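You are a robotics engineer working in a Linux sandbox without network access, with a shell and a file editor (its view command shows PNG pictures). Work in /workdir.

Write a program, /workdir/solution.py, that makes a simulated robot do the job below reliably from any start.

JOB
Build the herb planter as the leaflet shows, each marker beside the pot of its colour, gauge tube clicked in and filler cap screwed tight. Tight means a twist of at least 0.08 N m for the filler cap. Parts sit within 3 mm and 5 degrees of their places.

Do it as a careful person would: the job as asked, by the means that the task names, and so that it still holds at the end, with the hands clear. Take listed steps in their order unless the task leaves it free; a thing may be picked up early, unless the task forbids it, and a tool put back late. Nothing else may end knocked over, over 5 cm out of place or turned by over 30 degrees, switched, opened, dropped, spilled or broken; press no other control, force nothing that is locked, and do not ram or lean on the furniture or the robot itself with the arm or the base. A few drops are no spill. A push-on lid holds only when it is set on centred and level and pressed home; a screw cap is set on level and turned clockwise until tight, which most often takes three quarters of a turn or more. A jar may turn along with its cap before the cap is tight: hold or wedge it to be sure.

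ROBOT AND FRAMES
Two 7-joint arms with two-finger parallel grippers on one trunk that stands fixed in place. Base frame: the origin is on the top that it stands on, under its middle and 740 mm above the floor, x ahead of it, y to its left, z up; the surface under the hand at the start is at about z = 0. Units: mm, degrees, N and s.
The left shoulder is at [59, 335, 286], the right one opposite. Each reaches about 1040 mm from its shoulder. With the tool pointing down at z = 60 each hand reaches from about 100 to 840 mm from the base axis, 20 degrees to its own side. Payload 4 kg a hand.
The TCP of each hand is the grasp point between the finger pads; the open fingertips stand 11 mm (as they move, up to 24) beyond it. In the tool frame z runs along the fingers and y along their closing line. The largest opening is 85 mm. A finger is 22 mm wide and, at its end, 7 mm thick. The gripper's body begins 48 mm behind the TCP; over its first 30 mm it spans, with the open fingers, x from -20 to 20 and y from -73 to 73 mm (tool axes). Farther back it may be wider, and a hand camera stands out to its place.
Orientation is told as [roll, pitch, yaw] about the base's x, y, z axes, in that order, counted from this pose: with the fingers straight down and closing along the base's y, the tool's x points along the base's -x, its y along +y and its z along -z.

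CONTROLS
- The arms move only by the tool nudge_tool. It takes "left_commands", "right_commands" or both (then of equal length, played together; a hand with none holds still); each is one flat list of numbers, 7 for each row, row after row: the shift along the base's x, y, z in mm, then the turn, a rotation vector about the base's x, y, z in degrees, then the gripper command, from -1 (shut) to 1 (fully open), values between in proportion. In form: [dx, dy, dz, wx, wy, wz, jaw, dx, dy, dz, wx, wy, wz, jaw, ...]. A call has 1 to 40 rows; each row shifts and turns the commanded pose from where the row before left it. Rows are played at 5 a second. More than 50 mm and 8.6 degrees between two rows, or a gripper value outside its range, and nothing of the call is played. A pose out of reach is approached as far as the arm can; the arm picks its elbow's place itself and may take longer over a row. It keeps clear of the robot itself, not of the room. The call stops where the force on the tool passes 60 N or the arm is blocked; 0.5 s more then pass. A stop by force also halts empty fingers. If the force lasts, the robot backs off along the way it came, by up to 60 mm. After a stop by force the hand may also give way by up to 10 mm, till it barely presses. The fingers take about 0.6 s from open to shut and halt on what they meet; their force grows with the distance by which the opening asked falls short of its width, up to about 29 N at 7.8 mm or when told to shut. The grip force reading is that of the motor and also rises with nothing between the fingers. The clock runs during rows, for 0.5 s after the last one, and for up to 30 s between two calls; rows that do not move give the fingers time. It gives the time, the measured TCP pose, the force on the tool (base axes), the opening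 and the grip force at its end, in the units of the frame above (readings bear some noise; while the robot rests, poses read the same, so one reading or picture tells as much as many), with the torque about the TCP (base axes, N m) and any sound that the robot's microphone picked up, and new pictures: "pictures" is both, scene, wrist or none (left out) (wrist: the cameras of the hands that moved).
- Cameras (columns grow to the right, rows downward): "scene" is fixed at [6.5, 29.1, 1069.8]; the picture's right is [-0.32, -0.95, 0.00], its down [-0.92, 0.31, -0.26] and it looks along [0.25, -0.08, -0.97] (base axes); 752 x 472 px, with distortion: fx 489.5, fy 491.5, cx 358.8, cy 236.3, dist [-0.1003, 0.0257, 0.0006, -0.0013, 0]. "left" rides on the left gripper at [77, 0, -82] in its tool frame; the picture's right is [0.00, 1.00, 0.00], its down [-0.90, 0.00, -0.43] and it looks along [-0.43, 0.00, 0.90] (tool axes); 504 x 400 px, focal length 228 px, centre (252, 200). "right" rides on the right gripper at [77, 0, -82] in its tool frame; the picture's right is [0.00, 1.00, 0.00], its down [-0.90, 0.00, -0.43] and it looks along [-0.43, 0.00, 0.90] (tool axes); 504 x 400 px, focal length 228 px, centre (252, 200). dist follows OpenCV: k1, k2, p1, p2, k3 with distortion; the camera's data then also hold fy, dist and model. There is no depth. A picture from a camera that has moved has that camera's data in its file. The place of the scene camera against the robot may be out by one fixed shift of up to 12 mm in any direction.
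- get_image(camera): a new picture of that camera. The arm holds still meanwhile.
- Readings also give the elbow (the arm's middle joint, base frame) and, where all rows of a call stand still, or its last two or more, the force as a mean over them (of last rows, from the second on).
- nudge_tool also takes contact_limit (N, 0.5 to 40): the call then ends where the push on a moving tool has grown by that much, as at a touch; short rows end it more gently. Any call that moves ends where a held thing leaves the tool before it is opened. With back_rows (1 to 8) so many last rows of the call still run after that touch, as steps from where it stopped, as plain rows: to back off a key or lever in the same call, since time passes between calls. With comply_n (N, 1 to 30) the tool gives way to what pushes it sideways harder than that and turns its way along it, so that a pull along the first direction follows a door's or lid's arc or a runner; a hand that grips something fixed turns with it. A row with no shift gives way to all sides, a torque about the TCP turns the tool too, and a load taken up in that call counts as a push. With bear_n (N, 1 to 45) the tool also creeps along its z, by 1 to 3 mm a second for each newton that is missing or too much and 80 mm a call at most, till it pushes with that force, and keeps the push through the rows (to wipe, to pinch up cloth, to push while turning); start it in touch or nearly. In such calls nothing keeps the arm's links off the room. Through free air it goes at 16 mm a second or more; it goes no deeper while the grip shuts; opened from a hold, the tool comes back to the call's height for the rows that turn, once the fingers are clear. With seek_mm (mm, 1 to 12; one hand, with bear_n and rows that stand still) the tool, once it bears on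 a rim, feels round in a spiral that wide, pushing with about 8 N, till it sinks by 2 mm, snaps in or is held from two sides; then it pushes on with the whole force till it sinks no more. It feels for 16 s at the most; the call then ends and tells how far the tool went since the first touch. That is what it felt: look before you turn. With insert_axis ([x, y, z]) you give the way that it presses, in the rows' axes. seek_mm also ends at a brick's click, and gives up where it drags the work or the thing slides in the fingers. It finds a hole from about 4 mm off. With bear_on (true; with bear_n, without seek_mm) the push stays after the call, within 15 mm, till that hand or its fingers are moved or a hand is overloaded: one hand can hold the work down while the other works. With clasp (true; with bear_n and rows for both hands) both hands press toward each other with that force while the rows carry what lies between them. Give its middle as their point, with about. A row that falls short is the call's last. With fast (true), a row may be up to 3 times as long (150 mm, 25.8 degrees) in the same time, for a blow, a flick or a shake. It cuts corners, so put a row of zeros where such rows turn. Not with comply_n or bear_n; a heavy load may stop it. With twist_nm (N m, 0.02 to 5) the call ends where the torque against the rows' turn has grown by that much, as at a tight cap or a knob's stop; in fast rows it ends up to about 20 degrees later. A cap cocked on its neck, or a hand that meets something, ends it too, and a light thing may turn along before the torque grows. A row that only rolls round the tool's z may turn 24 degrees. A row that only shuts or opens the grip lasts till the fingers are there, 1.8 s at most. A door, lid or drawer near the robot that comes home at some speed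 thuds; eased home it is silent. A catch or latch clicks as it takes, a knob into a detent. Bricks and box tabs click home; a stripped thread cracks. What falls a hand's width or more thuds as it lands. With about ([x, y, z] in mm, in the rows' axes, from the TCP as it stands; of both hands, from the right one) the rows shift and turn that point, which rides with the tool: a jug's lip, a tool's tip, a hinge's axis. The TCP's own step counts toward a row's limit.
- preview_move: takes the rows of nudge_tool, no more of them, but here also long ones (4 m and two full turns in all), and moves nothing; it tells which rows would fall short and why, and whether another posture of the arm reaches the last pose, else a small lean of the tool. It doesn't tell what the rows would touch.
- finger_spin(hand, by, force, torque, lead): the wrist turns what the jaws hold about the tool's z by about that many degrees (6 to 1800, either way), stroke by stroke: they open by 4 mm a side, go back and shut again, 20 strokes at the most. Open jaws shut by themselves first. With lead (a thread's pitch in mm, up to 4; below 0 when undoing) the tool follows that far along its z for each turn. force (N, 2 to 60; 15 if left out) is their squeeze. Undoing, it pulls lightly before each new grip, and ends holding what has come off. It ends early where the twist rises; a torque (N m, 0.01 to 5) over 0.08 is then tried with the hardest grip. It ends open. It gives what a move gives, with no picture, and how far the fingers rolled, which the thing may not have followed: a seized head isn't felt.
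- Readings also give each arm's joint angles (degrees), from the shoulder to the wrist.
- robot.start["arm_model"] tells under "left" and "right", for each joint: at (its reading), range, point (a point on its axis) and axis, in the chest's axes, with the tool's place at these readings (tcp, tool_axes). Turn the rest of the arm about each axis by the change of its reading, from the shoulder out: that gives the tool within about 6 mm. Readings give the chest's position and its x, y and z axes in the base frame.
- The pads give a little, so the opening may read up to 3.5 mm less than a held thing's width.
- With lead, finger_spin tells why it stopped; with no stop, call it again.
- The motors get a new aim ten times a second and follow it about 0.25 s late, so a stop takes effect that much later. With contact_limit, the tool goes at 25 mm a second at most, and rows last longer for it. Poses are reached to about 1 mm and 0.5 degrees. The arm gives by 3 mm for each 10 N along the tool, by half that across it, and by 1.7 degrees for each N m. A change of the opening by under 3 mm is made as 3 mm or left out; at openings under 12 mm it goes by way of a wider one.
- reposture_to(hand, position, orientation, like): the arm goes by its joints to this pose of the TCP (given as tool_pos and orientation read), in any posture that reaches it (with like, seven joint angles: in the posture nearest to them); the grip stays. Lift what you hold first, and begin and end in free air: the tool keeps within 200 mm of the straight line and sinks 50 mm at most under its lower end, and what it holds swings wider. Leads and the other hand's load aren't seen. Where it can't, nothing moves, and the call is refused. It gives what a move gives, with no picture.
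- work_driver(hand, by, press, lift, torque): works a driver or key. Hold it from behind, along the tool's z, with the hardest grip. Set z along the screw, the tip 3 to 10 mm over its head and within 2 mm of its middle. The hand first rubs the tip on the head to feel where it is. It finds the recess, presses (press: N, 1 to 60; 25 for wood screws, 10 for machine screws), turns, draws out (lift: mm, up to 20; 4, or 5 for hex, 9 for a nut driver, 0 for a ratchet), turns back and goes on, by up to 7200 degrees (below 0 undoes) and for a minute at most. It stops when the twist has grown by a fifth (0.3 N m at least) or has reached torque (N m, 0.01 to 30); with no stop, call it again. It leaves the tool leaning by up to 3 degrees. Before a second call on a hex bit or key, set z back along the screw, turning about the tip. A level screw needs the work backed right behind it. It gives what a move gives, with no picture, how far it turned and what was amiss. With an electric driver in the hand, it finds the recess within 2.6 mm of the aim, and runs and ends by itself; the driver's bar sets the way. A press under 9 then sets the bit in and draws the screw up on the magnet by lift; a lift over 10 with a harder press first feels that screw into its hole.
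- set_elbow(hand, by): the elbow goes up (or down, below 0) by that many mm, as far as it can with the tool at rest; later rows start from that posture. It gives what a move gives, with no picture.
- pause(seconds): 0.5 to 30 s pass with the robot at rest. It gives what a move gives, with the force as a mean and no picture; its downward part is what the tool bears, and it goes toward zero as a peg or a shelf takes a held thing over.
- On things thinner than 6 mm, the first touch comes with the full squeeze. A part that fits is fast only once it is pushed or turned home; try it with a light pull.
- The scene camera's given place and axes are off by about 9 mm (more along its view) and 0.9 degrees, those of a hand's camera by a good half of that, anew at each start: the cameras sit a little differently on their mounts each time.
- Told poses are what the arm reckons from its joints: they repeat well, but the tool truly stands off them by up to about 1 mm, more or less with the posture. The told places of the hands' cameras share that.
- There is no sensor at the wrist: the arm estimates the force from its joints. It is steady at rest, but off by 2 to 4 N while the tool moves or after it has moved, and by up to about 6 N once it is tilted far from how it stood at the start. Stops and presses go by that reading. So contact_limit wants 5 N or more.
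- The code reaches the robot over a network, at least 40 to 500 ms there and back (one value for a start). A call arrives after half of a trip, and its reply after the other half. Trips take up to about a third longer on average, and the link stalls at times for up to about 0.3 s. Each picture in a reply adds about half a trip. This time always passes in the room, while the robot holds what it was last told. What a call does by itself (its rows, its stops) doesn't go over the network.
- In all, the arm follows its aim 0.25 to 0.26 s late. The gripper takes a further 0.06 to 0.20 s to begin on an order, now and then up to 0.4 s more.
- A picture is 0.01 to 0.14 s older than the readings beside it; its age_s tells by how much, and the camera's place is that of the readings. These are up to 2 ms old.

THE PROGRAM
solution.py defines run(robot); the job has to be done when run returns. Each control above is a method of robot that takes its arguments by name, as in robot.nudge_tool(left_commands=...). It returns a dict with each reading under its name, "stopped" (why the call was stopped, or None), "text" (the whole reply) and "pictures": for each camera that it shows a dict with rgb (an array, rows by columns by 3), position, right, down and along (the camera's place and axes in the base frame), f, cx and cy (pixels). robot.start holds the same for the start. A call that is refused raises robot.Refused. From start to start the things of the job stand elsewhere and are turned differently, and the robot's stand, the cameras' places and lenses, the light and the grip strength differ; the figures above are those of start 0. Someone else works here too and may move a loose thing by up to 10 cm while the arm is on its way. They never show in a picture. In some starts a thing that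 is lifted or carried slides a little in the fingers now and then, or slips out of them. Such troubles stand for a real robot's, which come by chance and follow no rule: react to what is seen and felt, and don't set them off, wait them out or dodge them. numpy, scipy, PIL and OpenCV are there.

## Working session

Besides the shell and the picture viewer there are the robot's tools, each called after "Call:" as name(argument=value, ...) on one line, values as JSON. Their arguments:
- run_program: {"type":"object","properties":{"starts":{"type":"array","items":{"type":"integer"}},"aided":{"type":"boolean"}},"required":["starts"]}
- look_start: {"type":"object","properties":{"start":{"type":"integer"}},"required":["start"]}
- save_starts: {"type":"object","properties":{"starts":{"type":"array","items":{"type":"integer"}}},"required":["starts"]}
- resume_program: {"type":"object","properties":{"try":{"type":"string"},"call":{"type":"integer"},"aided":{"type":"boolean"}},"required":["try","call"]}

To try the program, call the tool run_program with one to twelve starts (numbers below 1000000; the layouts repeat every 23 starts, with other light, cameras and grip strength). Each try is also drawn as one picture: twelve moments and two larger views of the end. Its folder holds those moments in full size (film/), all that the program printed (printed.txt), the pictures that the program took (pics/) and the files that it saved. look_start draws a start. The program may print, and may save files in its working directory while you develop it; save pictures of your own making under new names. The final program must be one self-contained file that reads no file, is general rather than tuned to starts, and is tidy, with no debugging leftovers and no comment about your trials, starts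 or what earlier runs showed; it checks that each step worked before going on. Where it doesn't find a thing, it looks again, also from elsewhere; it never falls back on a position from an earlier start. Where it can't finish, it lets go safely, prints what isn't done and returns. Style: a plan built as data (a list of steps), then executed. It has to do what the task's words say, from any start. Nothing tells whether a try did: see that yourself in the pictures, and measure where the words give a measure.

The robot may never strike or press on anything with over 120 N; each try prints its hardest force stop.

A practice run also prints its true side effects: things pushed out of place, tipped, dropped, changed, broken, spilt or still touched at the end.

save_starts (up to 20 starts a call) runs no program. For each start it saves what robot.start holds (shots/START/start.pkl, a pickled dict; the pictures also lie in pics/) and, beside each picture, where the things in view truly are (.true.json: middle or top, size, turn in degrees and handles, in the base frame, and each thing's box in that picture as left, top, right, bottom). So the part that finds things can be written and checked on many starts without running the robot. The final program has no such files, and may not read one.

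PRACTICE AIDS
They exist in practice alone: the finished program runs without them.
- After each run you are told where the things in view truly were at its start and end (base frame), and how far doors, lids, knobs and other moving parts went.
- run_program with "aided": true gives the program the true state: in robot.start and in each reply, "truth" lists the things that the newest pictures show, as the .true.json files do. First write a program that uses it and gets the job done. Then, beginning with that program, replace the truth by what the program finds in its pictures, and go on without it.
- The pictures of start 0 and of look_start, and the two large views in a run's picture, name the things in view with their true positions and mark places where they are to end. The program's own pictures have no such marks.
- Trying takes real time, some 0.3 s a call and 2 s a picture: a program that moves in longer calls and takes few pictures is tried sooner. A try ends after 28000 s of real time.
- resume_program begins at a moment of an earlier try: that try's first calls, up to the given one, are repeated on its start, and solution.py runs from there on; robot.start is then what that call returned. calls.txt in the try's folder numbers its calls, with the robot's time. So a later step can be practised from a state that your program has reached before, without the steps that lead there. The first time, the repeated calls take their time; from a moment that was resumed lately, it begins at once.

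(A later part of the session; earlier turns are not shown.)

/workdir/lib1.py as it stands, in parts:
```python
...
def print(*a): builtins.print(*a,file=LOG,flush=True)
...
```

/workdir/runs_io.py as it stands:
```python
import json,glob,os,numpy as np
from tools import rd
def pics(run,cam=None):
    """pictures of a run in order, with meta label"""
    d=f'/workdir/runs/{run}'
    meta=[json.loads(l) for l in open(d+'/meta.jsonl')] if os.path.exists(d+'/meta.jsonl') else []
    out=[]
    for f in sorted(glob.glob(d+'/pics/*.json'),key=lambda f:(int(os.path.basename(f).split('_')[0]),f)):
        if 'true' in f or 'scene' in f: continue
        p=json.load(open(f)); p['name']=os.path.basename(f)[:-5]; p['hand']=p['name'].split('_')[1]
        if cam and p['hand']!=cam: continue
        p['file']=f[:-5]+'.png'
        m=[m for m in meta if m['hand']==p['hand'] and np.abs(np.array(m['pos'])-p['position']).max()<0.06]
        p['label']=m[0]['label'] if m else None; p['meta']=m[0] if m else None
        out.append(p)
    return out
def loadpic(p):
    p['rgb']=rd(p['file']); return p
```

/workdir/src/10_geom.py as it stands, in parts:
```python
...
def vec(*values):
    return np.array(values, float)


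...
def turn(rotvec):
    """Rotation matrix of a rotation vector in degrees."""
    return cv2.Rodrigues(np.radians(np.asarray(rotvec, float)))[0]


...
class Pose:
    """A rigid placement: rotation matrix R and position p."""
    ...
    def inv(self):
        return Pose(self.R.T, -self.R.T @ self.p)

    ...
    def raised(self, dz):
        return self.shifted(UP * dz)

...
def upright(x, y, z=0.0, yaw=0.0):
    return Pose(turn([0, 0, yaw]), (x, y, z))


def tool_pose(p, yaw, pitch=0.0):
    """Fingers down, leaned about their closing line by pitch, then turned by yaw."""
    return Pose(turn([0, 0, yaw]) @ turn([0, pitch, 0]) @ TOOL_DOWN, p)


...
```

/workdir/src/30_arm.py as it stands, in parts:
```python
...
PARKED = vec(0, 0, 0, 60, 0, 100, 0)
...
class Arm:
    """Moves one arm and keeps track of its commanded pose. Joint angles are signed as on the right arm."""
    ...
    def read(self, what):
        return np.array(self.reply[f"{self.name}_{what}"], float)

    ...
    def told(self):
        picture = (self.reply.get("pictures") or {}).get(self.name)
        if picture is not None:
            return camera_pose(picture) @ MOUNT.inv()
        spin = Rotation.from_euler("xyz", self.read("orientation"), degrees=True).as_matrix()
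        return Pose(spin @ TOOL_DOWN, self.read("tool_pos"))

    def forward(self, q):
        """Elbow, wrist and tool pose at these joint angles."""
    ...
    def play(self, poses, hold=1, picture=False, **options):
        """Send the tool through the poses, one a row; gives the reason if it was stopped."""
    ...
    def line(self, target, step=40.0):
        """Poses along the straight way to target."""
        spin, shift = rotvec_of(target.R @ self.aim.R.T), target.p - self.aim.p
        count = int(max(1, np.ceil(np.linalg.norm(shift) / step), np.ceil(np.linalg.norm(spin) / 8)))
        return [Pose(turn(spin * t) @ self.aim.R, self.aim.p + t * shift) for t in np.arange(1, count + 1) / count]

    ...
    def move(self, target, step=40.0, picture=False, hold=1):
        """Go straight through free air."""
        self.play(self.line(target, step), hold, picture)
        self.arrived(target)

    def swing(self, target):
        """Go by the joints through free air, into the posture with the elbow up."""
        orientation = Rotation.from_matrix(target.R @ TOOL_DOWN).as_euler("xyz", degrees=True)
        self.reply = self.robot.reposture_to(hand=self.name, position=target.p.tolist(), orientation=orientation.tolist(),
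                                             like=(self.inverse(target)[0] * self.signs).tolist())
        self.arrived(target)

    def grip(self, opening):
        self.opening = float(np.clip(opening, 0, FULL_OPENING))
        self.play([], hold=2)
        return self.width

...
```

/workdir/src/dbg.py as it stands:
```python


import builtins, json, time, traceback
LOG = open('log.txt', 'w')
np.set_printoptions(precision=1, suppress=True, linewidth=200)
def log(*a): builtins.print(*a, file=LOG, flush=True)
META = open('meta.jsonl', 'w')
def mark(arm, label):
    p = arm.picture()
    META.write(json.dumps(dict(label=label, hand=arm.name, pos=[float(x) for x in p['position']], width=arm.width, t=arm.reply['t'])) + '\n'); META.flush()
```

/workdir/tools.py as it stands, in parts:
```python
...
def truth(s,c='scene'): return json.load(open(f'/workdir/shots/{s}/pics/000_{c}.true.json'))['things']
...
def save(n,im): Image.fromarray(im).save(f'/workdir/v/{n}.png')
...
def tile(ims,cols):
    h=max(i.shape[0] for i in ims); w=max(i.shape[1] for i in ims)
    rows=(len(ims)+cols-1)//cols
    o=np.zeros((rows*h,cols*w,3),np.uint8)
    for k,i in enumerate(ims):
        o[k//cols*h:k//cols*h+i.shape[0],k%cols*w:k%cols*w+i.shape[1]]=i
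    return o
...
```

View /workdir/v/a.png

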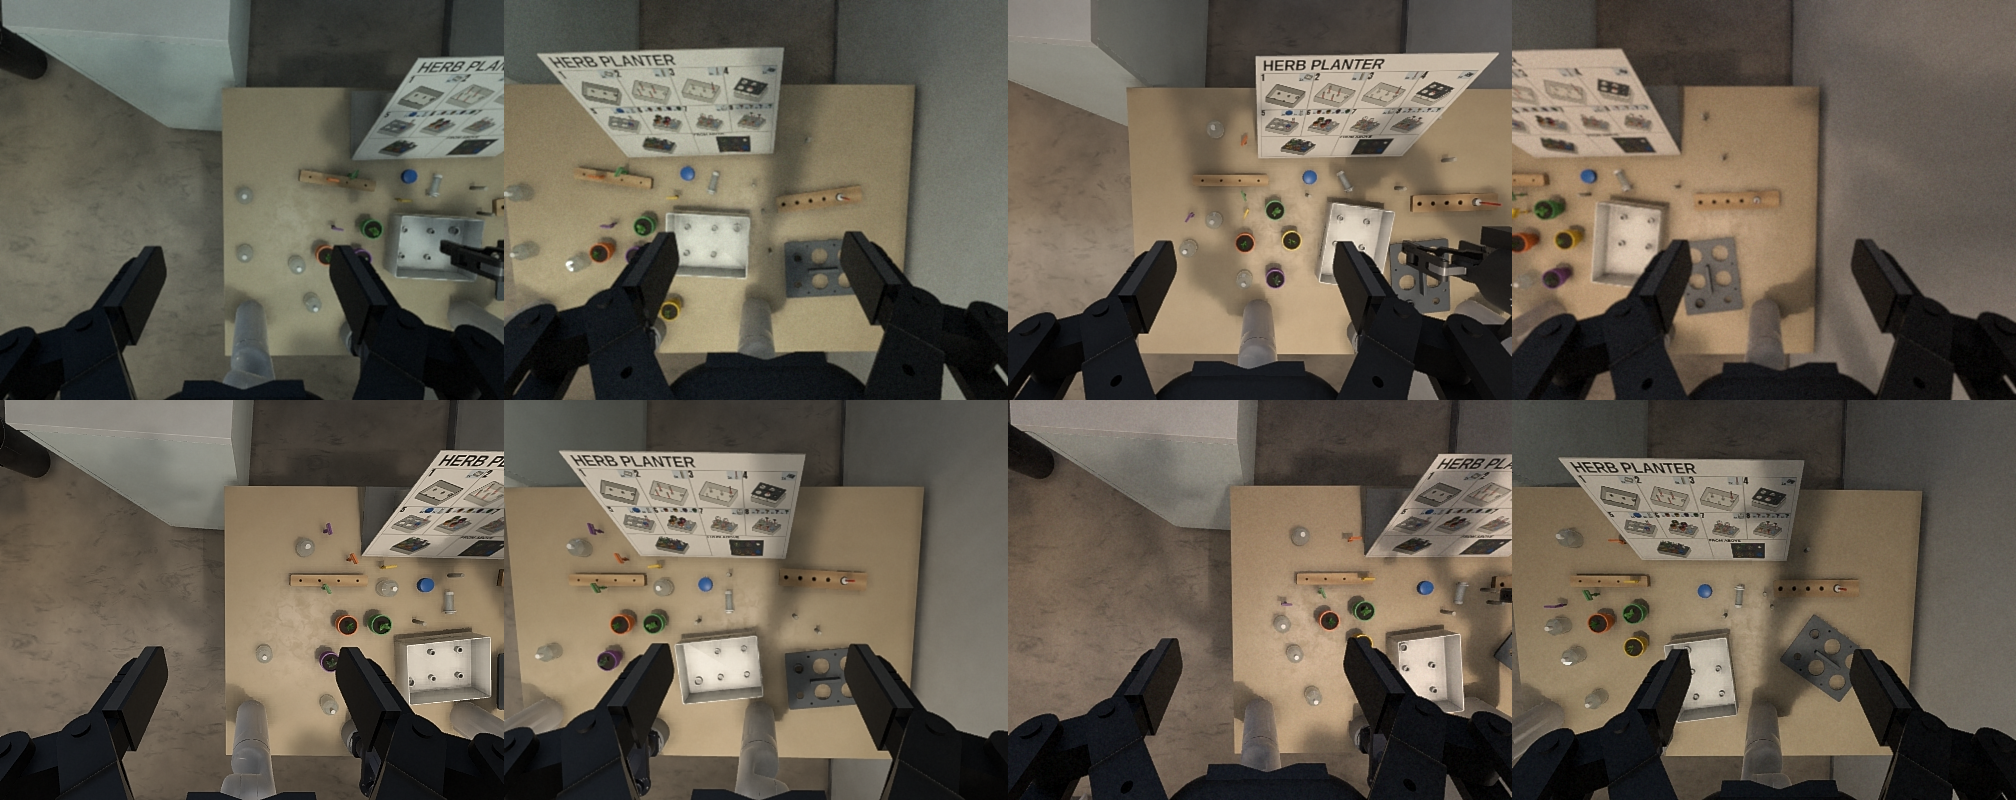

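```bash
cd /workdir && python3 -c "
from tools import *
for t in truth(0): print(t['name'],t['centre'],t['size'],t['yaw'],t.get('tilt'))
"; cat a3.py a4.py; python3 a3.py; python3 a4.py
```

```text
planter tank [305.0, -188.0, 30.0] [230.0, 176.0, 60.0] -90.0 0
planter deck [197.0, -535.0, 16.0] [230.0, 176.0, 32.0] 8.0 0
wick [453.0, -386.0, 23.0] [12.0, 12.0, 45.0] -138.0 0
green herb pot [358.0, -13.0, 36.0] [58.0, 58.0, 71.0] -30.0 0
clear dome [221.0, 182.0, 29.0] [49.0, 49.0, 57.0] 4.0 0
green marker [445.0, 70.0, 28.0] [30.0, 11.0, 55.0] -3.0 0
wick [122.0, -226.0, 23.0] [12.0, 12.0, 45.0] -168.0 0
purple herb pot [136.0, 125.0, 36.0] [58.0, 58.0, 71.0] -27.0 0
clear dome [380.0, 299.0, 29.0] [49.0, 49.0, 57.0] 30.0 0
purple marker [467.0, 209.0, 33.0] [30.0, 11.0, 55.0] -90.0 0
wick [364.0, -363.0, 23.0] [12.0, 12.0, 45.0] -104.0 0
yellow herb pot [112.0, -72.0, 36.0] [58.0, 58.0, 71.0] -11.0 0
clear dome [554.0, 161.0, 29.0] [49.0, 49.0, 57.0] 1.0 0
yellow marker [449.0, -41.0, 28.0] [30.0, 11.0, 55.0] -2.0 0
wick [563.0, -534.0, 23.0] [12.0, 12.0, 45.0] 101.0 0
orange herb pot [358.0, 115.0, 36.0] [58.0, 58.0, 71.0] -37.0 0
from tools import *
import glob
from scipy.spatial.transform import Rotation as Rot
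np.set_printoptions(precision=2,suppress=True,linewidth=160)
R0=np.diag([-1.,1,-1])
def ori(r,p,y): return Rot.from_euler('xyz',[r,p,y],degrees=True).as_matrix()@R0
def mount(p,t,R):
    C=np.array([p['right'],p['down'],p['along']]).T
    M=R.T@C; a=np.radians(25.5)
    N=np.array([[0,1,0],[-np.cos(a),0,-np.sin(a)],[-np.sin(a),0,np.cos(a)]]).T
    return R.T@(p['position']-t), Rot.from_matrix(M@N.T).as_rotvec(degrees=True)
for f in sorted(glob.glob('runs/004_start0/*.pkl'))[::3]:
    p=pickle.load(open(f,'rb')); print(f[-12:],p['hand'],*mount(p,*p['tool']))
for i in range(6):
    s=load(i)
    for h in ('left','right'): print(i,h,*mount(s['pictures'][h],np.array(s[h+'_tool_pos']),ori(*s[h+'_orientation'])))
m=load(0)['arm_model']['right']; P=np.array(m['point']); print(np.linalg.norm(np.diff(P,axis=0),axis=1), np.linalg.norm(P[3]-P[1]),np.linalg.norm(P[5]-P[3]),np.linalg.norm(P[5]-m['tcp']))
from dev import *
def deck(g):
    s=Shape(4); zt=g[0]
    for sg in (-1,1):
        s.line((-105,sg*g[2],zt),(105,sg*g[2],zt),30); s.line((sg*g[1],-80,zt),(sg*g[1],80,zt),24)
    for x in (g[3],g[4]):
        for y in (-g[5],g[5]): s.ring(g[6],zt,(x,y),32)
    s.ring(g[9],zt,(g[7],g[8]),24)
    for x in (g[10],g[11]):
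        for y in (-g[12],g[12]): s.ring(g[13],zt,(x,y),12)
    return s
def tank(g):
    s=Shape(4); zt=60
    for hx,hy in ((g[0],g[1]),(g[0]-g[2],g[1]-g[2])):
      for sg in (-1,1):
        s.line((-105,sg*hy,zt),(105,sg*hy,zt),30); s.line((sg*hx,-80,zt),(sg*hx,80,zt),24)
    for sg in (-1,1):
        s.box(0,60,1.5,88,(sg*113.5,0),False); s.box(0,60,115,1.5,(0,sg*86.5),False)
    for x in (g[3],g[4]):
        for y in (-g[5],g[5]): s.ring(g[6],g[7],(x,y),20); s.ring(g[8],g[7],(x,y),20)
    s.ring(g[11],g[12],(g[9],g[10]),24); s.ring(g[13],g[12],(g[9],g[10]),24)
    return s
G=[11,115,88,-70,10,40,24.5,78,45,11,-34,46,73,3.5]
T=[115,88,3,-70,10,40,9,12,6.5,78,45,13,12,10.5]
vs=[V(LP('004_start0',f'deck{k}')) for k in range(5)]; vt=[V(LP('004_start0',f'tank{k}')) for k in [0,1,2,3,4,5,6,7,'c0','c1']]
def fn(x,v,full):
    if v in vs: return edges(deck(x[9:23]),upright(x[6],x[7],0,x[8]),v,v.told@corr(x),full)
    return edges(tank(x[26:]),upright(x[23],x[24],0,x[25]),v,v.told@corr(x),full)
x,sd=gfit(fn,[4.8,3,4.7,-.5,0,.2]+[197,-535.8,8]+G+[305,-188,-90]+T,[5]*3+[1]*3+[3,3,2]+[2,1,1]+[1]*11+[3,3,2]+[1]*14,vs+vt,(4,4,3,2,2,1.5,1.5))
print(x[:6],x[6:9],x[9:23],x[23:26],x[26:],sep='\n')
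D=upright(x[6],x[7],0,x[8]); K=upright(x[23],x[24],0,x[25])
save('a',tile([ortho(vs[1],D,x[9],125,95,3,vs[1].told@corr(x)),ortho(vs[3],D,x[9],125,95,3,vs[3].told@corr(x)),ortho(vt[1],K,x[33],125,95,3,vt[1].told@corr(x),gamma=1),ortho(vt[8],K,x[33],125,95,3,vt[8].told@corr(x),gamma=1)],2))
rt0/cap0.pkl right [ 76.14   0.04 -82.17] [-0.01  0.08 -0.14]
t0/deck1.pkl right [ 77.27   0.79 -81.79] [ 0.01 -0.13 -0.04]
t0/deck4.pkl right [ 77.4    0.36 -82.1 ] [-0.02  0.04 -0.23]
0/float0.pkl right [ 76.49   0.11 -82.23] [-0.03 -0.02 -0.16]
art0/mg1.pkl left [ 77.42  -0.32 -81.47] [-0.02  0.07 -0.08]
art0/po0.pkl left [ 75.84  -0.42 -81.17] [ 0.06  0.06 -0.13]
t0/tank1.pkl right [ 77.41  -0.3  -81.83] [ 0.12 -0.07 -0.14]
t0/tank4.pkl right [ 76.67  -0.29 -81.84] [ 0.01 -0.   -0.16]
t0/tank7.pkl right [ 77.25  -0.06 -82.15] [-0.06  0.1  -0.17]
t0/tube0.pkl right [ 76.29  -0.07 -82.33] [-0.04  0.02 -0.09]
0 left [ 76.3  -0.5 -81.3] [ 0.05  0.02 -0.08]
0 right [ 76.96  -0.42 -82.14] [ 0.02  0.04 -0.08]
1 left [ 76.26   0.56 -81.33] [-0.06  0.01 -0.01]
1 right [ 76.6   0.1 -82.1] [-0.03 -0.03  0.06]
2 left [ 75.9   -0.03 -80.9 ] [-0.02  0.02 -0.08]
2 right [ 76.2   -0.53 -82.1 ] [-0.02  0.07 -0.1 ]
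3 left [ 77.8   -0.74 -81.  ] [-0.06  0.13 -0.05]
3 right [ 77.7   0.3 -82.3] [-0.06  0.07  0.03]
4 left [ 77.76   0.54 -80.74] [0.04 0.11 0.05]
4 right [ 76.7    0.94 -82.6 ] [0.1  0.1  0.05]
5 left [ 76.7  -1.  -81. ] [ 0.04  0.01 -0.02]
5 right [ 77.41  -0.46 -82.07] [ 0.1   0.1  -0.04]
[128.41 210.56 210.43 208.54 105.92 167.5 ] 420.82567649800075 314.43100992109544 309.50084006348027
n 4809 medabs 0.337 found 0.98
[ 4.81  3.52  4.72 -0.44 -0.02  0.25]
[ 196.88 -535.93    8.15]
[ 11.74 114.99  87.99 -70.3   10.12  40.33  24.95  78.    45.33  11.51 -34.23  45.85  73.14   3.89]
[ 304.81 -188.23  -89.73]
[114.65  87.66   2.45 -69.72   9.89  39.92   7.91  12.73   7.84  77.97  44.78  11.8   13.28  11.78]
```

```bash
cd /workdir && cat > src/x_mech.py <<'E'


def short(a):
    r = a.reply
    t = r.get('text', '')
    keep = [l for l in t.split('\n') if not l.startswith(('left_', 'right_', 'chest', 't:', 'truth'))]
    return 't %.1f pos %s ori %s F %s T %s w %.1f gf %.1f | %s' % (r['t'], a.read('tool_pos'), a.read('orientation'), a.read('ft_force'), np.array2string(a.read('ft_torque'), precision=2), a.width, a.read('grip_force'), ' '.join(keep)[:400])
K = upright(304.8, -188.2, 0, -89.73)
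def tr(a, near):
    for t in a.reply.get('truth') or []:
        if np.hypot(*(vec(*t['centre'])[:2] - near[:2])) < 25 or 'tank' in t['name']: log('      truth', t['name'], t['centre'], K.inv()(t['centre']), t['yaw'], t.get('tilt'), t['size'])
def pick(a, p, yaw, opening, shut=0, pitch=0, label=None):
    g = tool_pose(p, yaw, pitch)
    a.swing(Pose(g.R, (*g.p[:2], 190))); a.grip(opening)
    a.move(g.raised(40)); a.move(g, step=10)
    a.grip(shut); a.play([], hold=2); log('picked', label, short(a))
    a.move(Pose(g.R, (*g.p[:2], 190)), step=25); log('  lifted', short(a))
def put(a, p, yaw, opening, label, pitch=0, seek=4, force=8, above=22, limit=6):
    g = tool_pose(p, yaw, pitch)
    a.swing(Pose(g.R, (*g.p[:2], 190)))
    a.move(g.raised(above), step=25); mark(a, label + '_hover'); log('hover', label, short(a))
    a.play(a.line(g.raised(-3), 3), contact_limit=limit); log('  down', g.p, short(a))
    if seek and a.told().p[2] > g.p[2] + 2.5:
        a.play([], hold=3, bear_n=force, seek_mm=seek, insert_axis=[0, 0, -1]); log('  seek', short(a))
    a.play([], hold=3); log('  rest', short(a))
    if opening is None: return
    a.grip(opening); a.move(a.aim.raised(20), step=10); a.move(a.aim.raised(50), picture=True); mark(a, label + '_after'); tr(a, g.p)
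    a.move(Pose(g.R, (*a.aim.p[:2], 190)))

def run(robot):
    arms = {n: Arm(robot, n) for n in ('left', 'right')}
    L, R = arms['left'], arms['right']
    for a in arms.values(): a.move(Pose(a.aim.R, (*a.aim.p[:2], max(a.aim.p[2], 330))))
    for a in arms.values(): a.swing(a.forward(PARKED)[2])
    for w, s, off in (((453, -386), (-70, 40), 0), ((364, -363), (10, 40), 1.5), ((563, -534), (10, -40), 3)):
        pick(R, (*w, 50), 180, 35, label='wick')
        put(R, K(vec(*s, 53)) + (off, 0, 0), 180, 22, 'wick')
    pick(R, (433.5, -607.3, 92), 180, 30, label='float')
    put(R, K(vec(78, 45, 91)), 180, 20, 'float')
    pick(R, (196.9, -535.9, 40), 188.15, 40, label='deck')
    put(R, K(vec(0, 0, 92)), -89.73 + 180, 30, 'deck', above=40, limit=10)
    pick(R, (445, -120, 25), 180, 60, label='cap')
    put(R, K(vec(78, -40, 90)), 180, None, 'cap', seek=0, above=25)
    for i in range(2):
        R.reply = robot.finger_spin(hand='right', by=720, force=15, torque=0.15, lead=3); R.aim = R.told(); log('spin', short(R))
    R.opening = 55
    R.move(R.aim.raised(60), picture=True); mark(R, 'cap_after'); tr(R, K(vec(78, -40, 0)))
    R.move(R.aim.raised(60))
E
cat src/10_geom.py src/30_arm.py src/dbg.py src/x_mech.py > solution.py
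```

```text
(no output)
```

Call:
run_program(starts=[0], aided=true)

```text
start 0: the program ran to its end; ended at 321 s after 103 calls; force stops 0; side effects: none; picture: runs/009_start0/film.png
truly, at the start (base frame, mm): planter tank middle [305.0, -188.0, 30.0], turned -90.0 degrees; planter deck middle [197.0, -535.0, 16.0], turned 8.0 degrees; wick middle [453.0, -386.0, 23.0], turned -138.0 degrees; green herb pot middle [358.0, -13.0, 36.0], turned -30.0 degrees; clear dome middle [221.0, 182.0, 29.0], turned 4.0 degrees; green marker middle [445.0, 70.0, 28.0], turned -3.0 degrees; wick middle [122.0, -226.0, 23.0], turned -168.0 degrees; purple herb pot middle [136.0, 125.0, 36.0], turned -27.0 degrees; clear dome middle [380.0, 299.0, 29.0], turned 30.0 degrees; purple marker middle [467.0, 209.0, 33.0], turned -90.0 degrees; wick middle [364.0, -363.0, 23.0], turned -104.0 degrees; yellow herb pot middle [112.0, -72.0, 36.0], turned -11.0 degrees; clear dome middle [554.0, 161.0, 29.0], turned 1.0 degrees; yellow marker middle [449.0, -41.0, 28.0], turned -2.0 degrees; wick middle [563.0, -534.0, 23.0], turned 101.0 degrees; orange herb pot middle [358.0, 115.0, 36.0], turned -37.0 degrees
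truly, at the end (base frame, mm): planter tank middle [306.0, -180.0, 30.0], turned -90.0 degrees; planter deck middle [306.0, -189.0, 69.0], turned -90.0 degrees; wick middle [346.0, -110.0, 27.0], turned -139.0 degrees; green herb pot middle [358.0, -13.0, 36.0], turned -30.0 degrees; clear dome middle [221.0, 182.0, 29.0], turned 4.0 degrees; green marker middle [445.0, 70.0, 28.0], turned -3.0 degrees; wick middle [122.0, -226.0, 23.0], turned -168.0 degrees; purple herb pot middle [136.0, 125.0, 36.0], turned -27.0 degrees; clear dome middle [380.0, 299.0, 29.0], turned 30.0 degrees; purple marker middle [467.0, 209.0, 33.0], turned -90.0 degrees; wick middle [346.0, -190.0, 27.0], turned -103.0 degrees; yellow herb pot middle [112.0, -72.0, 36.0], turned -11.0 degrees; clear dome middle [554.0, 161.0, 29.0], turned 1.0 degrees; yellow marker middle [449.0, -41.0, 28.0], turned -2.0 degrees; wick middle [279.0, -223.0, 10.0], turned 22.0 degrees; orange herb pot middle [358.0, 115.0, 36.0], turned -37.0 degrees
```

```bash
cd /workdir && cat runs/009_start0/log.txt | cut -c1-420
```

```text
picked wick t 30.8 pos [ 452.7 -385.9   49.9] ori [  0.1  -0.1 179.8] F [ 0.4 -0.7 -1.1] T [ 0.23 -0.02  0.26] w 12.0 gf 28.9 | right joints allow a turn about the tool's z of: [250.0, -230.0]
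  lifted t 33.0 pos [ 452.9 -385.9  190. ] ori [  0.1  -0.1 179.8] F [-0.8 -1.1 -1.5] T [ 0.29 -0.06 -0.08] w 12.0 gf 28.7 | right joints allow a turn about the tool's z of: [250.0, -240.0]
hover wick t 38.3 pos [ 344.4 -118.5   74.4] ori [  0.   -0.1 179.8] F [ 1.  -0.9 -1. ] T [0.29 0.02 0.22] w 12.0 gf 29.0 | taken
  down [ 344.5 -118.    53. ] t 41.5 pos [ 344.7 -117.9   53.9] ori [  0.   -0.1 179.8] F [-0.1 -0.4 -0.3] T [ 0.24 -0.17  0.16] w 12.0 gf 29.2 | right joints allow a turn about the tool's z of: [210.0, -280.0] stopped in row 10 (right hand): the force on the tool changed by as much as was asked; the commanded pose now lies on the row's line, as far along as the tool got
  rest t 42.9 pos [ 344.7 -117.9   53.9] ori [  0.   -0.1 179.8] F [ 0.  -0.5 -0.5] T [ 0.25 -0.18  0.16] w 12.0 gf 28.6 | right joints allow a turn about the tool's z of: [210.0, -280.0]
      truth planter tank [305.0, -188.0, 30.0] [-0.2  0.2 30. ] -90.0 0 [230.0, 176.0, 60.0]
      truth wick [345.0, -118.0, 27.0] [-70.   40.5  27. ] -138.0 0 [12.0, 12.0, 45.0]
picked wick t 60.0 pos [ 363.8 -362.8   50.4] ori [  0.1  -0.1 179.8] F [ 0.5 -0.5 -1. ] T [ 0.33 -0.05  0.12] w 12.0 gf 28.7 | right joints allow a turn about the tool's z of: [250.0, -240.0]
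  lifted t 62.2 pos [ 363.9 -363.1  190.5] ori [  0.1  -0.1 179.8] F [-0.8 -1.3 -1.4] T [ 0.49 -0.22 -0.11] w 12.0 gf 28.6 | right joints allow a turn about the tool's z of: [190.0, -260.0]
hover wick t 66.9 pos [ 346.1 -198.9   74.7] ori [  0.1  -0.1 179.8] F [ 0.   0.  -0.7] T [ 0.13 -0.2   0.1 ] w 11.6 gf 29.1 | taken
  down [ 346.3 -198.    53. ] t 69.5 pos [ 345.8 -197.9   64.1] ori [  0.1  -0.1 179.8] F [ 1.1  0.2 -1.8] T [ 0.28  0.11 -0.1 ] w 11.6 gf 28.8 | right joints allow a turn about the tool's z of: [220.0, -270.0] stopped in row 6 (right hand): the force on the tool changed by as much as was asked; the commanded pose now lies on the row's line, as far along as the tool got
  seek t 84.9 pos [ 347.1 -189.6   54. ] ori [ -0.1  -0.2 180. ] F [-4.  -0.8  4.2] T [ 0.37 -0.31 -0.05] w 11.6 gf 29.3 | right joints allow a turn about the tool's z of: [220.0, -270.0] the right tool went since the first touch: [1.2, 8.6, -0.2]
  rest t 86.3 pos [ 347.4 -189.7   54. ] ori [ -0.1  -0.2 180. ] F [-3.6 -0.8  4.3] T [ 0.32 -0.32 -0.06] w 11.6 gf 28.4 | right joints allow a turn about the tool's z of: [220.0, -270.0]
      truth planter tank [307.0, -180.0, 30.0] [-8.2  2.2 30. ] -90.0 0 [230.0, 176.0, 60.0]
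      truth wick [347.0, -190.0, 27.0] [ 2.  42.2 27. ] -103.0 0 [12.0, 12.0, 45.0]
picked wick t 103.7 pos [ 562.5 -534.1   49.8] ori [  0.   0. 180.] F [ 0.7 -0.7 -0.8] T [0.36 0.08 0.14] w 11.6 gf 29.0 | right joints allow a turn about the tool's z of: [240.0, -190.0]
  lifted t 105.9 pos [ 562.4 -534.1  189.8] ori [  0.   0. 180.] F [ 0.2 -0.7 -1.7] T [ 0.24 -0.09 -0.01] w 11.6 gf 28.7 | right joints allow a turn about the tool's z of: [230.0, -190.0]
hover wick t 111.7 pos [ 267.9 -198.7   75. ] ori [  0.    0.  179.9] F [ 0.1 -0.2 -1.3] T [0.15 0.01 0.24] w 11.6 gf 28.5 | taken
  down [ 267.8 -198.4   53. ] t 114.0 pos [ 267.8 -198.7   65.7] ori [  0.   -0.1 180. ] F [-1.1 -1.  -1.4] T [ 0.32 -0.08  0.26] w 11.6 gf 28.1 | right joints allow a turn about the tool's z of: [230.0, -290.0] stopped in row 5 (right hand): the force on the tool changed by as much as was asked; the commanded pose now lies on the row's line, as far along as the tool got
  seek t 131.5 pos [ 268.1 -198.2   65.7] ori [   0.     0.4 -179.8] F [ 2.7 -4.8  7.5] T [ 0.26 -0.04  0.18] w 11.6 gf 29.1 | right joints allow a turn about the tool's z of: [230.0, -290.0] the right tool went since the first touch: [0.0, 0.4, 0.0]
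  rest t 132.9 pos [ 267.7 -197.8   65.8] ori [  -0.1    0.4 -179.8] F [ 2.2 -4.5  7.9] T [ 0.32 -0.03  0.17] w 11.6 gf 29.1 | right joints allow a turn about the tool's z of: [230.0, -290.0]
      truth planter tank [307.0, -180.0, 30.0] [-8.2  2.2 30. ] -90.0 0 [230.0, 176.0, 60.0]
picked float t 151.2 pos [ 433.4 -607.2   91.8] ori [  0.   -0.1 179.9] F [ 1.1 -1.3 -2.3] T [0.47 0.08 0.12] w 6.0 gf 27.6 | right joints allow a turn about the tool's z of: [270.0, -190.0]
  lifted t 153.1 pos [ 433.1 -606.9  190.4] ori [  0.1   0.  179.9] F [-0.6 -1.5 -1.1] T [ 0.3  -0.14 -0.12] w 6.0 gf 27.3 | right joints allow a turn about the tool's z of: [270.0, -190.0]
hover float t 158.3 pos [ 349.6 -265.7  113. ] ori [  0.   -0.1 179.9] F [-0.2 -0.8 -0.7] T [ 0.32 -0.25  0.15] w 6.0 gf 27.0 | taken
  down [ 350.2 -266.    91. ] t 160.8 pos [ 350.4 -265.6  104.9] ori [  0.   -0.1 179.9] F [ 2.3 -0.8  0.5] T [0.16 0.2  0.24] w 6.0 gf 27.5 | right joints allow a turn about the tool's z of: [250.0, -270.0] stopped in row 6 (right hand): the force on the tool changed by as much as was asked; the commanded pose now lies on the row's line, as far along as the tool got
  seek t 178.2 pos [ 351.  -266.8  103.6] ori [  -0.2    0.3 -179.7] F [1.8 0.4 5.3] T [ 0.29 -0.02  0.06] w 6.0 gf 27.4 | right joints allow a turn about the tool's z of: [240.0, -270.0] the right tool went since the first touch: [0.2, -1.2, -1.2]
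  rest t 179.6 pos [ 350.9 -266.9  103.6] ori [  -0.2    0.3 -179.7] F [1.8 0.2 5.7] T [0.26 0.   0.09] w 6.0 gf 27.2 | right joints allow a turn about the tool's z of: [240.0, -270.0]
      truth planter tank [307.0, -180.0, 30.0] [-8.2  2.2 30. ] -90.0 0 [230.0, 176.0, 60.0]
picked deck t 198.4 pos [ 196.4 -535.6   39.7] ori [  -0.1   -0.1 -171.7] F [-2.  -0.9 -0.6] T [ 0.31 -0.65 -0.02] w 12.0 gf 28.9 | right joints allow a turn about the tool's z of: [320.0, -190.0]
  lifted t 200.6 pos [ 196.6 -535.7  189.9] ori [  -0.1   -0.1 -171.7] F [ 0.1 -2.1 -2.9] T [ 0.47 -0.06  0.15] w 12.0 gf 28.0 | right joints allow a turn about the tool's z of: [240.0, -110.0]
hover deck t 212.6 pos [ 304.9 -188.4  132. ] ori [ 0.   0.1 90.4] F [ 0.8 -1.  -2.7] T [0.22 0.04 0.17] w 12.0 gf 28.6 | taken
  down [ 304.8 -188.2   92. ] t 217.1 pos [ 305.8 -188.    92.5] ori [-0.1  0.  90.2] F [-0.4 -2.  -1.2] T [ 0.66 -0.14  0.32] w 12.0 gf 28.6 | right joints allow a turn about the tool's z of: [140.0, -360.0] stopped in row 16 (right hand): the force on the tool changed by as much as was asked; the commanded pose now lies on the row's line, as far along as the tool got
  rest t 218.5 pos [ 305.7 -188.1   92.6] ori [-0.1  0.  90.2] F [ 0.3 -2.4 -2.5] T [ 0.47 -0.04  0.33] w 12.0 gf 29.0 | right joints allow a turn about the tool's z of: [140.0, -360.0]
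      truth planter tank [306.0, -180.0, 30.0] [-8.2  1.2 30. ] -90.0 0 [230.0, 176.0, 60.0]
      truth planter deck [306.0, -189.0, 69.0] [ 0.8  1.2 69. ] -90.0 0 [230.0, 176.0, 32.0]
picked cap t 238.1 pos [ 445.  -120.3   24.9] ori [   0.1   -0.2 -179.8] F [ 1.  -1.   0.6] T [0.14 0.1  0.16] w 40.4 gf 29.4 | right joints allow a turn about the tool's z of: [200.0, -260.0]
  lifted t 240.5 pos [ 444.7 -119.7  191.1] ori [   0.1   -0.1 -179.8] F [ 0.8 -1.8 -1. ] T [0.31 0.12 0.  ] w 40.4 gf 28.2 | right joints allow a turn about the tool's z of: [210.0, -260.0]
hover cap t 244.8 pos [ 265.  -266.4  115.1] ori [   0.1   -0.1 -179.8] F [ 0.8 -0.3 -0.9] T [ 0.24 -0.08  0.03] w 40.4 gf 28.5 | taken
  down [ 265.2 -266.4   90. ] t 247.9 pos [ 265.5 -266.5   94.5] ori [   0.1   -0.1 -179.8] F [ 1.1  0.2 -1.6] T [-0.05  0.04  0.19] w 40.4 gf 28.4 | right joints allow a turn about the tool's z of: [170.0, -300.0] stopped in row 9 (right hand): the force on the tool changed by as much as was asked; the commanded pose now lies on the row's line, as far along as the tool got
  rest t 249.3 pos [ 265.5 -266.5   94.5] ori [   0.1   -0.1 -179.8] F [ 1.   0.2 -2.3] T [-0.05  0.03  0.19] w 40.4 gf 28.8 | right joints allow a turn about the tool's z of: [170.0, -300.0]
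spin t 316.2 pos [ 265.8 -266.4   93.4] ori [ 0.1 -0.2 29.9] F [ 1.3 -0.6 -0.8] T [0.25 0.12 0.12] w 60.4 gf 0.0 | fingers rolled: 152.0 strokes: 7
spin t 318.2 pos [ 265.8 -266.4   93.5] ori [ 0.1 -0.2 29.9] F [ 1.3 -0.7 -0.3] T [0.26 0.14 0.11] w 40.4 gf 28.5 | fingers rolled: 0.0 strokes: 0 stopped: the wrist has no room to roll
      truth planter tank [306.0, -180.0, 30.0] [-8.2  1.2 30. ] -90.0 0 [230.0, 176.0, 60.0]
```

```bash
cd /workdir && tail -12 runs/009_start0/calls.txt; python3 -c "
from dev import *
from runs_io import *
P=[loadpic(p) for p in pics('009_start0') if p['label']]
print([p['label'] for p in P])
save('a',tile([P[i]['rgb'] for i in (0,1,5,6,7,8,9,10,11)],3))
"
```

```text
92 236.8 s nudge_tool
93 238.1 s nudge_tool
94 240.5 s nudge_tool
95 243.1 s reposture_to
96 244.8 s nudge_tool
97 245.1 s get_image
98 247.9 s nudge_tool
99 249.3 s nudge_tool
100 316.2 s finger_spin
101 318.2 s finger_spin
102 319.8 s nudge_tool
103 321.3 s nudge_tool
['wick_hover', 'wick_after', 'wick_hover', 'wick_after', 'wick_hover', 'wick_after', 'float_hover', 'float_after', 'deck_hover', 'deck_after', 'cap_hover', 'cap_after']
```

View /workdir/v/a.png

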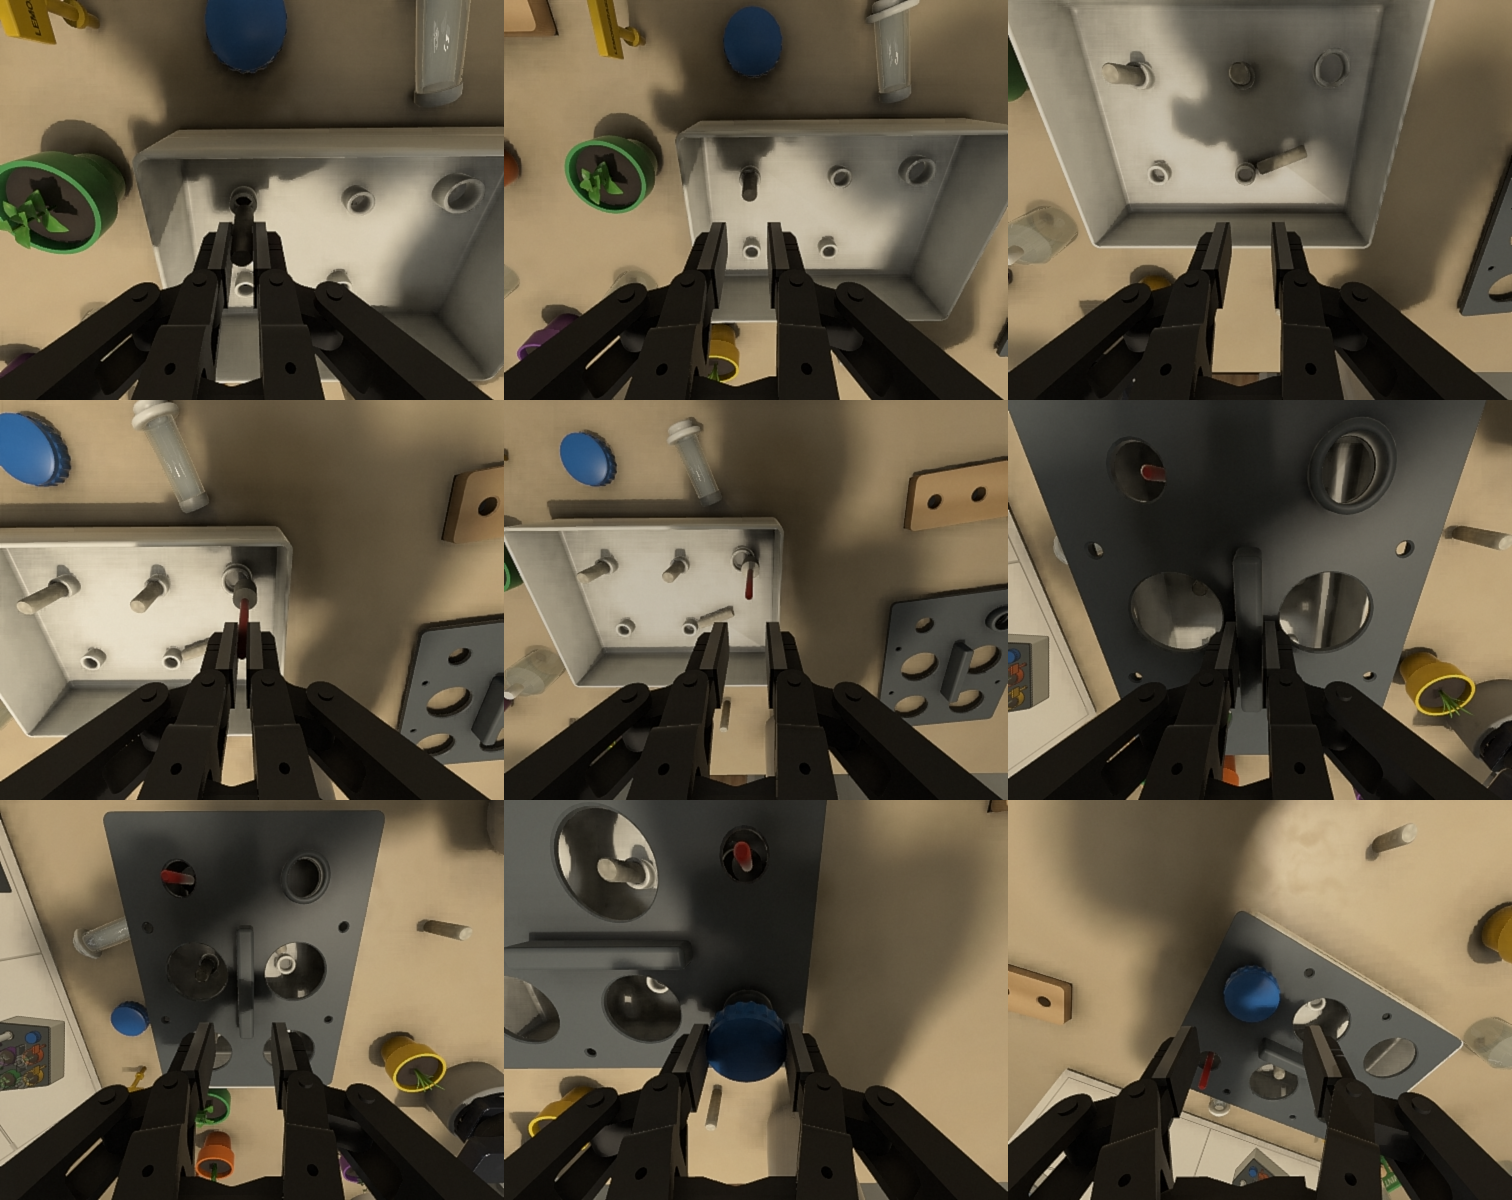

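```bash
cd /workdir && python3 - <<'E'
s=open('src/x_mech.py').read()
s=s[:s.index('def run(robot)')]
s=s.replace("keep = [l for l in t.split('\\n') if not l.startswith(('left_', 'right_', 'chest', 't:', 'truth'))]","keep = [l for l in t.split('\\n') if not l.startswith(('left_', 'right_', 'chest', 't:', 'truth', 'right joints', 'left joints', 'taken'))]")
open('src/x_mechlib.py','w').write(s)
E
cat > src/x_mech2.py <<'E'
def roll(a, deg, step=20, **kw):
    n = int(np.ceil(abs(deg) / step))
    return a.play([Pose(turn([0, 0, deg * (i + 1) / n]) @ a.aim.R, a.aim.p) for i in range(n)], **kw)
def run(robot):
    arms = {n: Arm(robot, n) for n in ('left', 'right')}
    L, R = arms['left'], arms['right']
    R.opening = 0
    R.play([], hold=3, bear_n=6); log('bear', short(R))
    for i in range(3):
        roll(R, -45, 15, hold=2, bear_n=6); log('roll', R.joints, short(R))
    z = R.aim.p[2]
    for k in range(3):
        R.grip(54); log('open', short(R))
        roll(R, 270); log('back', R.joints, short(R))
        R.grip(0); log('shut', short(R))
        R.play([], hold=3, bear_n=6); log('bear', short(R))
        for i in range(9):
            st = roll(R, -30, 10, hold=2, bear_n=6, twist_nm=0.25); log('roll', R.joints, short(R))
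            if st: break
        if st: break
    for i in range(4):
        st = roll(R, -3, 1, hold=3); log('more', R.joints, short(R))
    R.grip(54); log('open', short(R))
    R.move(R.aim.raised(90), picture=True); mark(R, 'cap_after'); tr(R, K(vec(78, -40, 0)))
E
cat src/10_geom.py src/30_arm.py src/dbg.py src/x_mechlib.py src/x_mech2.py > solution.py
```

```text
(no output)
```

Call:
resume_program(try="009_start0", call=99, aided=true)

```text
start 0: the program ran to its end; ended at 308 s after 28 calls; force stops 0; side effects: none; picture: runs/010_start0/film.png
truly, at the start (base frame, mm): planter tank middle [305.0, -188.0, 30.0], turned -90.0 degrees; planter deck middle [197.0, -535.0, 16.0], turned 8.0 degrees; wick middle [453.0, -386.0, 23.0], turned -138.0 degrees; green herb pot middle [358.0, -13.0, 36.0], turned -30.0 degrees; clear dome middle [221.0, 182.0, 29.0], turned 4.0 degrees; green marker middle [445.0, 70.0, 28.0], turned -3.0 degrees; wick middle [122.0, -226.0, 23.0], turned -168.0 degrees; purple herb pot middle [136.0, 125.0, 36.0], turned -27.0 degrees; clear dome middle [380.0, 299.0, 29.0], turned 30.0 degrees; purple marker middle [467.0, 209.0, 33.0], turned -90.0 degrees; wick middle [364.0, -363.0, 23.0], turned -104.0 degrees; yellow herb pot middle [112.0, -72.0, 36.0], turned -11.0 degrees; clear dome middle [554.0, 161.0, 29.0], turned 1.0 degrees; yellow marker middle [449.0, -41.0, 28.0], turned -2.0 degrees; wick middle [563.0, -534.0, 23.0], turned 101.0 degrees; orange herb pot middle [358.0, 115.0, 36.0], turned -37.0 degrees
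truly, at the end (base frame, mm): planter tank middle [306.0, -180.0, 30.0], turned -90.0 degrees; planter deck middle [306.0, -189.0, 69.0], turned -90.0 degrees; wick middle [346.0, -110.0, 27.0], turned -139.0 degrees; green herb pot middle [358.0, -13.0, 36.0], turned -30.0 degrees; clear dome middle [221.0, 182.0, 29.0], turned 4.0 degrees; green marker middle [445.0, 70.0, 28.0], turned -3.0 degrees; wick middle [122.0, -226.0, 23.0], turned -168.0 degrees; purple herb pot middle [136.0, 125.0, 36.0], turned -27.0 degrees; clear dome middle [380.0, 299.0, 29.0], turned 30.0 degrees; purple marker middle [467.0, 209.0, 33.0], turned -90.0 degrees; wick middle [347.0, -190.0, 27.0], turned -103.0 degrees; yellow herb pot middle [112.0, -72.0, 36.0], turned -11.0 degrees; clear dome middle [554.0, 161.0, 29.0], turned 1.0 degrees; yellow marker middle [449.0, -41.0, 28.0], turned -2.0 degrees; wick middle [279.0, -223.0, 10.0], turned 22.0 degrees; orange herb pot middle [358.0, 115.0, 36.0], turned -37.0 degrees
```

```bash
cd /workdir && cat runs/010*/log.txt | cut -c1-330
```

```text
bear t 250.7 pos [ 265.6 -266.6   94.6] ori [   0.1   -0.1 -179.8] F [-0.1 -0.3  7.2] T [-0.05  0.11  0.19] w 40.4 gf 29.3 | 
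roll [ 27.7  13.4  13.1 144.8  -8.1  22.5 -52.3] t 253.2 pos [ 265.7 -266.6   94.2] ori [  0.1  -0.1 135.2] F [-1.2 -0.9  6.3] T [0.23 0.03 0.13] w 40.4 gf 28.7 | 
roll [ 29.9  13.5  15.8 145.  -10.1  22.3 -95.1] t 255.6 pos [ 265.7 -266.4   93.8] ori [ 0.1 -0.2 90. ] F [-0.4 -0.7  5.2] T [0.4  0.06 0.29] w 40.4 gf 28.9 | 
roll [  29.6   13.4   15.5  145.2  -10.1   21.9 -140.1] t 258.0 pos [ 265.7 -266.4   93.5] ori [ 0.1 -0.2 45. ] F [ 0.6 -1.5  6.5] T [ 0.09 -0.08  0.26] w 40.4 gf 28.7 | 
open t 259.8 pos [ 265.7 -266.3   93.4] ori [ 0.1 -0.2 44.9] F [ 0.2 -0.7 -0.5] T [ 0.12 -0.08  0.26] w 54.5 gf 0.1 | 
back [-37.3  52.7 -91.2 143.5  65.   61.6  35.2] t 264.4 pos [ 265.  -266.3   91.6] ori [  0.1  -0.2 -44.6] F [-0.5  0.2 -1.2] T [ 0.14 -0.23  0.09] w 54.5 gf 0.0 | 
shut t 266.1 pos [ 265.3 -266.4   91.8] ori [  0.    0.  -44.8] F [-1.6 -0.1 -0.9] T [ 0.18 -0.39  0.09] w 40.4 gf 28.7 | 
bear t 267.5 pos [ 265.4 -266.4   91.8] ori [  0.    0.  -44.8] F [-2.4 -1.2  5.7] T [ 0.19 -0.37  0.12] w 40.4 gf 28.9 | 
roll [-37.8  46.2 -85.4 143.3  63.   53.9  10.5] t 269.5 pos [ 265.4 -266.3   91.5] ori [  0.   -0.1 -74.8] F [-0.5 -2.3  6.5] T [0.21 0.   0.06] w 40.4 gf 29.0 | 
roll [-37.   39.4 -78.7 143.3  59.9  46.1 -13.3] t 271.5 pos [ 265.5 -266.3   91.3] ori [   0.     0.  -104.7] F [ 0.9 -3.3  6.2] T [0.25 0.22 0.2 ] w 40.4 gf 28.5 | 
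roll [-34.5  32.8 -70.6 143.3  55.   38.6 -35.7] t 273.4 pos [ 265.6 -266.3   90.6] ori [   0.    -0.1 -134.9] F [-0.8 -1.2  6.8] T [ 0.31 -0.05  0.35] w 40.4 gf 28.6 | 
roll [-30.2  27.  -61.4 143.4  48.2  32.4 -56.8] t 275.5 pos [ 265.7 -266.3   90.4] ori [   0.    -0.1 -165. ] F [-1.4 -1.7  7.2] T [ 0.23 -0.24  0.07] w 40.4 gf 28.6 | 
roll [-24.2  22.7 -51.7 143.6  40.4  27.8 -77.1] t 277.6 pos [ 265.7 -266.3   90.1] ori [  0.    0.  165.2] F [-1.3 -1.9  6.8] T [0.21 0.   0.02] w 40.4 gf 28.6 | 
roll [-17.   19.5 -41.6 143.9  32.1  24.7 -97.7] t 280.0 pos [ 265.6 -266.4   90. ] ori [  0.    0.  134.9] F [-0.7 -0.8  4.4] T [0.24 0.21 0.27] w 40.4 gf 29.0 | 
roll [  -9.3   17.4  -31.6  144.1   24.    22.7 -118.5] t 282.0 pos [ 265.6 -266.4   89.7] ori [  0.    0.  104.9] F [-1.9 -2.3  6.8] T [ 0.49 -0.22  0.32] w 40.4 gf 29.0 | 
roll [  -1.2   16.   -21.7  144.4   16.1   21.4 -139.7] t 283.9 pos [ 265.7 -266.4   89.5] ori [ 0.  0. 75.] F [-2.1 -1.6  6.7] T [ 0.4  -0.1   0.16] w 40.4 gf 28.9 | 
roll [   6.9   15.   -11.8  144.8    8.7   20.6 -161.3] t 286.3 pos [ 265.7 -266.1   89.4] ori [-0.1 -0.1 45.2] F [ 0.7 -1.2  5.9] T [0.25 0.01 0.1 ] w 40.4 gf 28.8 | 
open t 288.1 pos [ 265.7 -266.1   89.3] ori [ 0.  -0.1 45.2] F [ 0.1  0.2 -0.8] T [ 0.3  -0.07  0.08] w 54.5 gf 0.0 | 
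back [-36.8  54.7 -91.2 143.6  66.3  62.9  33.8] t 292.7 pos [ 265.3 -266.5   87. ] ori [ -0.1   0.1 -44.8] F [ 2.  -0.4 -1.1] T [ 0.2   0.08 -0.08] w 54.5 gf 0.0 | 
shut t 294.4 pos [ 265.4 -266.5   87.6] ori [  0.    0.  -44.9] F [ 1.4 -0.7 -0.6] T [ 0.15 -0.08 -0.05] w 40.4 gf 29.3 | 
bear t 295.8 pos [ 265.4 -266.5   87.5] ori [  0.    0.  -44.9] F [ 0.6 -1.9  6.3] T [ 0.19 -0.07 -0.06] w 40.4 gf 28.3 | 
roll [-37.   52.9 -90.  143.6  65.9  60.9  28.8] t 297.0 pos [ 265.5 -266.2   87.7] ori [  0.   0. -51.] F [ 0.  -0.9 -0.9] T [ 0.18 -0.21  0.  ] w 40.4 gf 28.4 | stopped in row 2 (right hand): the torque grew by the amount asked; the commanded pose is now the measured one
more [-37.1  52.2 -89.4 143.6  65.7  60.1  26.1] t 299.0 pos [ 265.4 -266.1   87.6] ori [  0.    0.  -54.1] F [-0.3 -1.2 -1.6] T [ 0.19 -0.19  0.08] w 40.4 gf 29.0 | 
more [-37.1  51.6 -88.9 143.6  65.6  59.4  23.7] t 301.1 pos [ 265.4 -266.1   87.6] ori [  0.   0. -57.] F [ 0.4 -1.7 -1.4] T [ 0.25 -0.17  0.11] w 40.4 gf 28.7 | 
more [-37.1  51.5 -88.8 143.6  65.6  59.2  20.8] t 303.1 pos [ 265.5 -266.3   87.5] ori [  0.   0. -60.] F [ 0. -1. -2.] T [ 0.21 -0.18  0.13] w 40.4 gf 28.7 | 
more [-37.2  50.9 -88.2 143.6  65.4  58.5  18.3] t 305.1 pos [ 265.5 -266.2   87.5] ori [  0.    0.  -62.9] F [ 1.5 -1.5 -2.1] T [ 0.36 -0.18  0.1 ] w 40.4 gf 28.7 | 
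open t 306.5 pos [ 265.5 -266.2   87.4] ori [  0.    0.  -62.9] F [ 1.6 -1.3 -2.2] T [ 0.34 -0.15  0.03] w 54.5 gf 0.1 | 
      truth planter tank [306.0, -180.0, 30.0] [-8.2  1.2 30. ] -90.0 0 [230.0, 176.0, 60.0]
```

```bash
cd /workdir && tail -5 runs/010_start0/calls.txt; cat > src/x_mech2.py <<'E'
def roll(a, deg, step=20, **kw):
    n = int(np.ceil(abs(deg) / step))
    return a.play([Pose(turn([0, 0, deg * (i + 1) / n]) @ a.aim.R, a.aim.p) for i in range(n)], **kw)
def run(robot):
    arms = {n: Arm(robot, n) for n in ('left', 'right')}
    L, R = arms['left'], arms['right']
    R.opening = 0
    R.play([], hold=3, bear_n=6); log('bear', short(R))
    for i in range(17):
        st = roll(R, -10, 5, hold=3, bear_n=6, picture=True); log('roll', short(R)); tr(R, K.p)
        d = [t for t in R.reply['truth'] if 'deck' in t['name']]
        if d and abs(d[0]['yaw'] + 90) > 8: break
    R.grip(54); log('open', short(R))
    R.move(R.aim.raised(90), picture=True); mark(R, 'cap_after'); tr(R, K(vec(78, -40, 0)))
E
cat src/10_geom.py src/30_arm.py src/dbg.py src/x_mechlib.py src/x_mech2.py > solution.py
```

```text
123 301.1 s nudge_tool
124 303.1 s nudge_tool
125 305.1 s nudge_tool
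126 306.5 s nudge_tool
127 308.2 s nudge_tool
```

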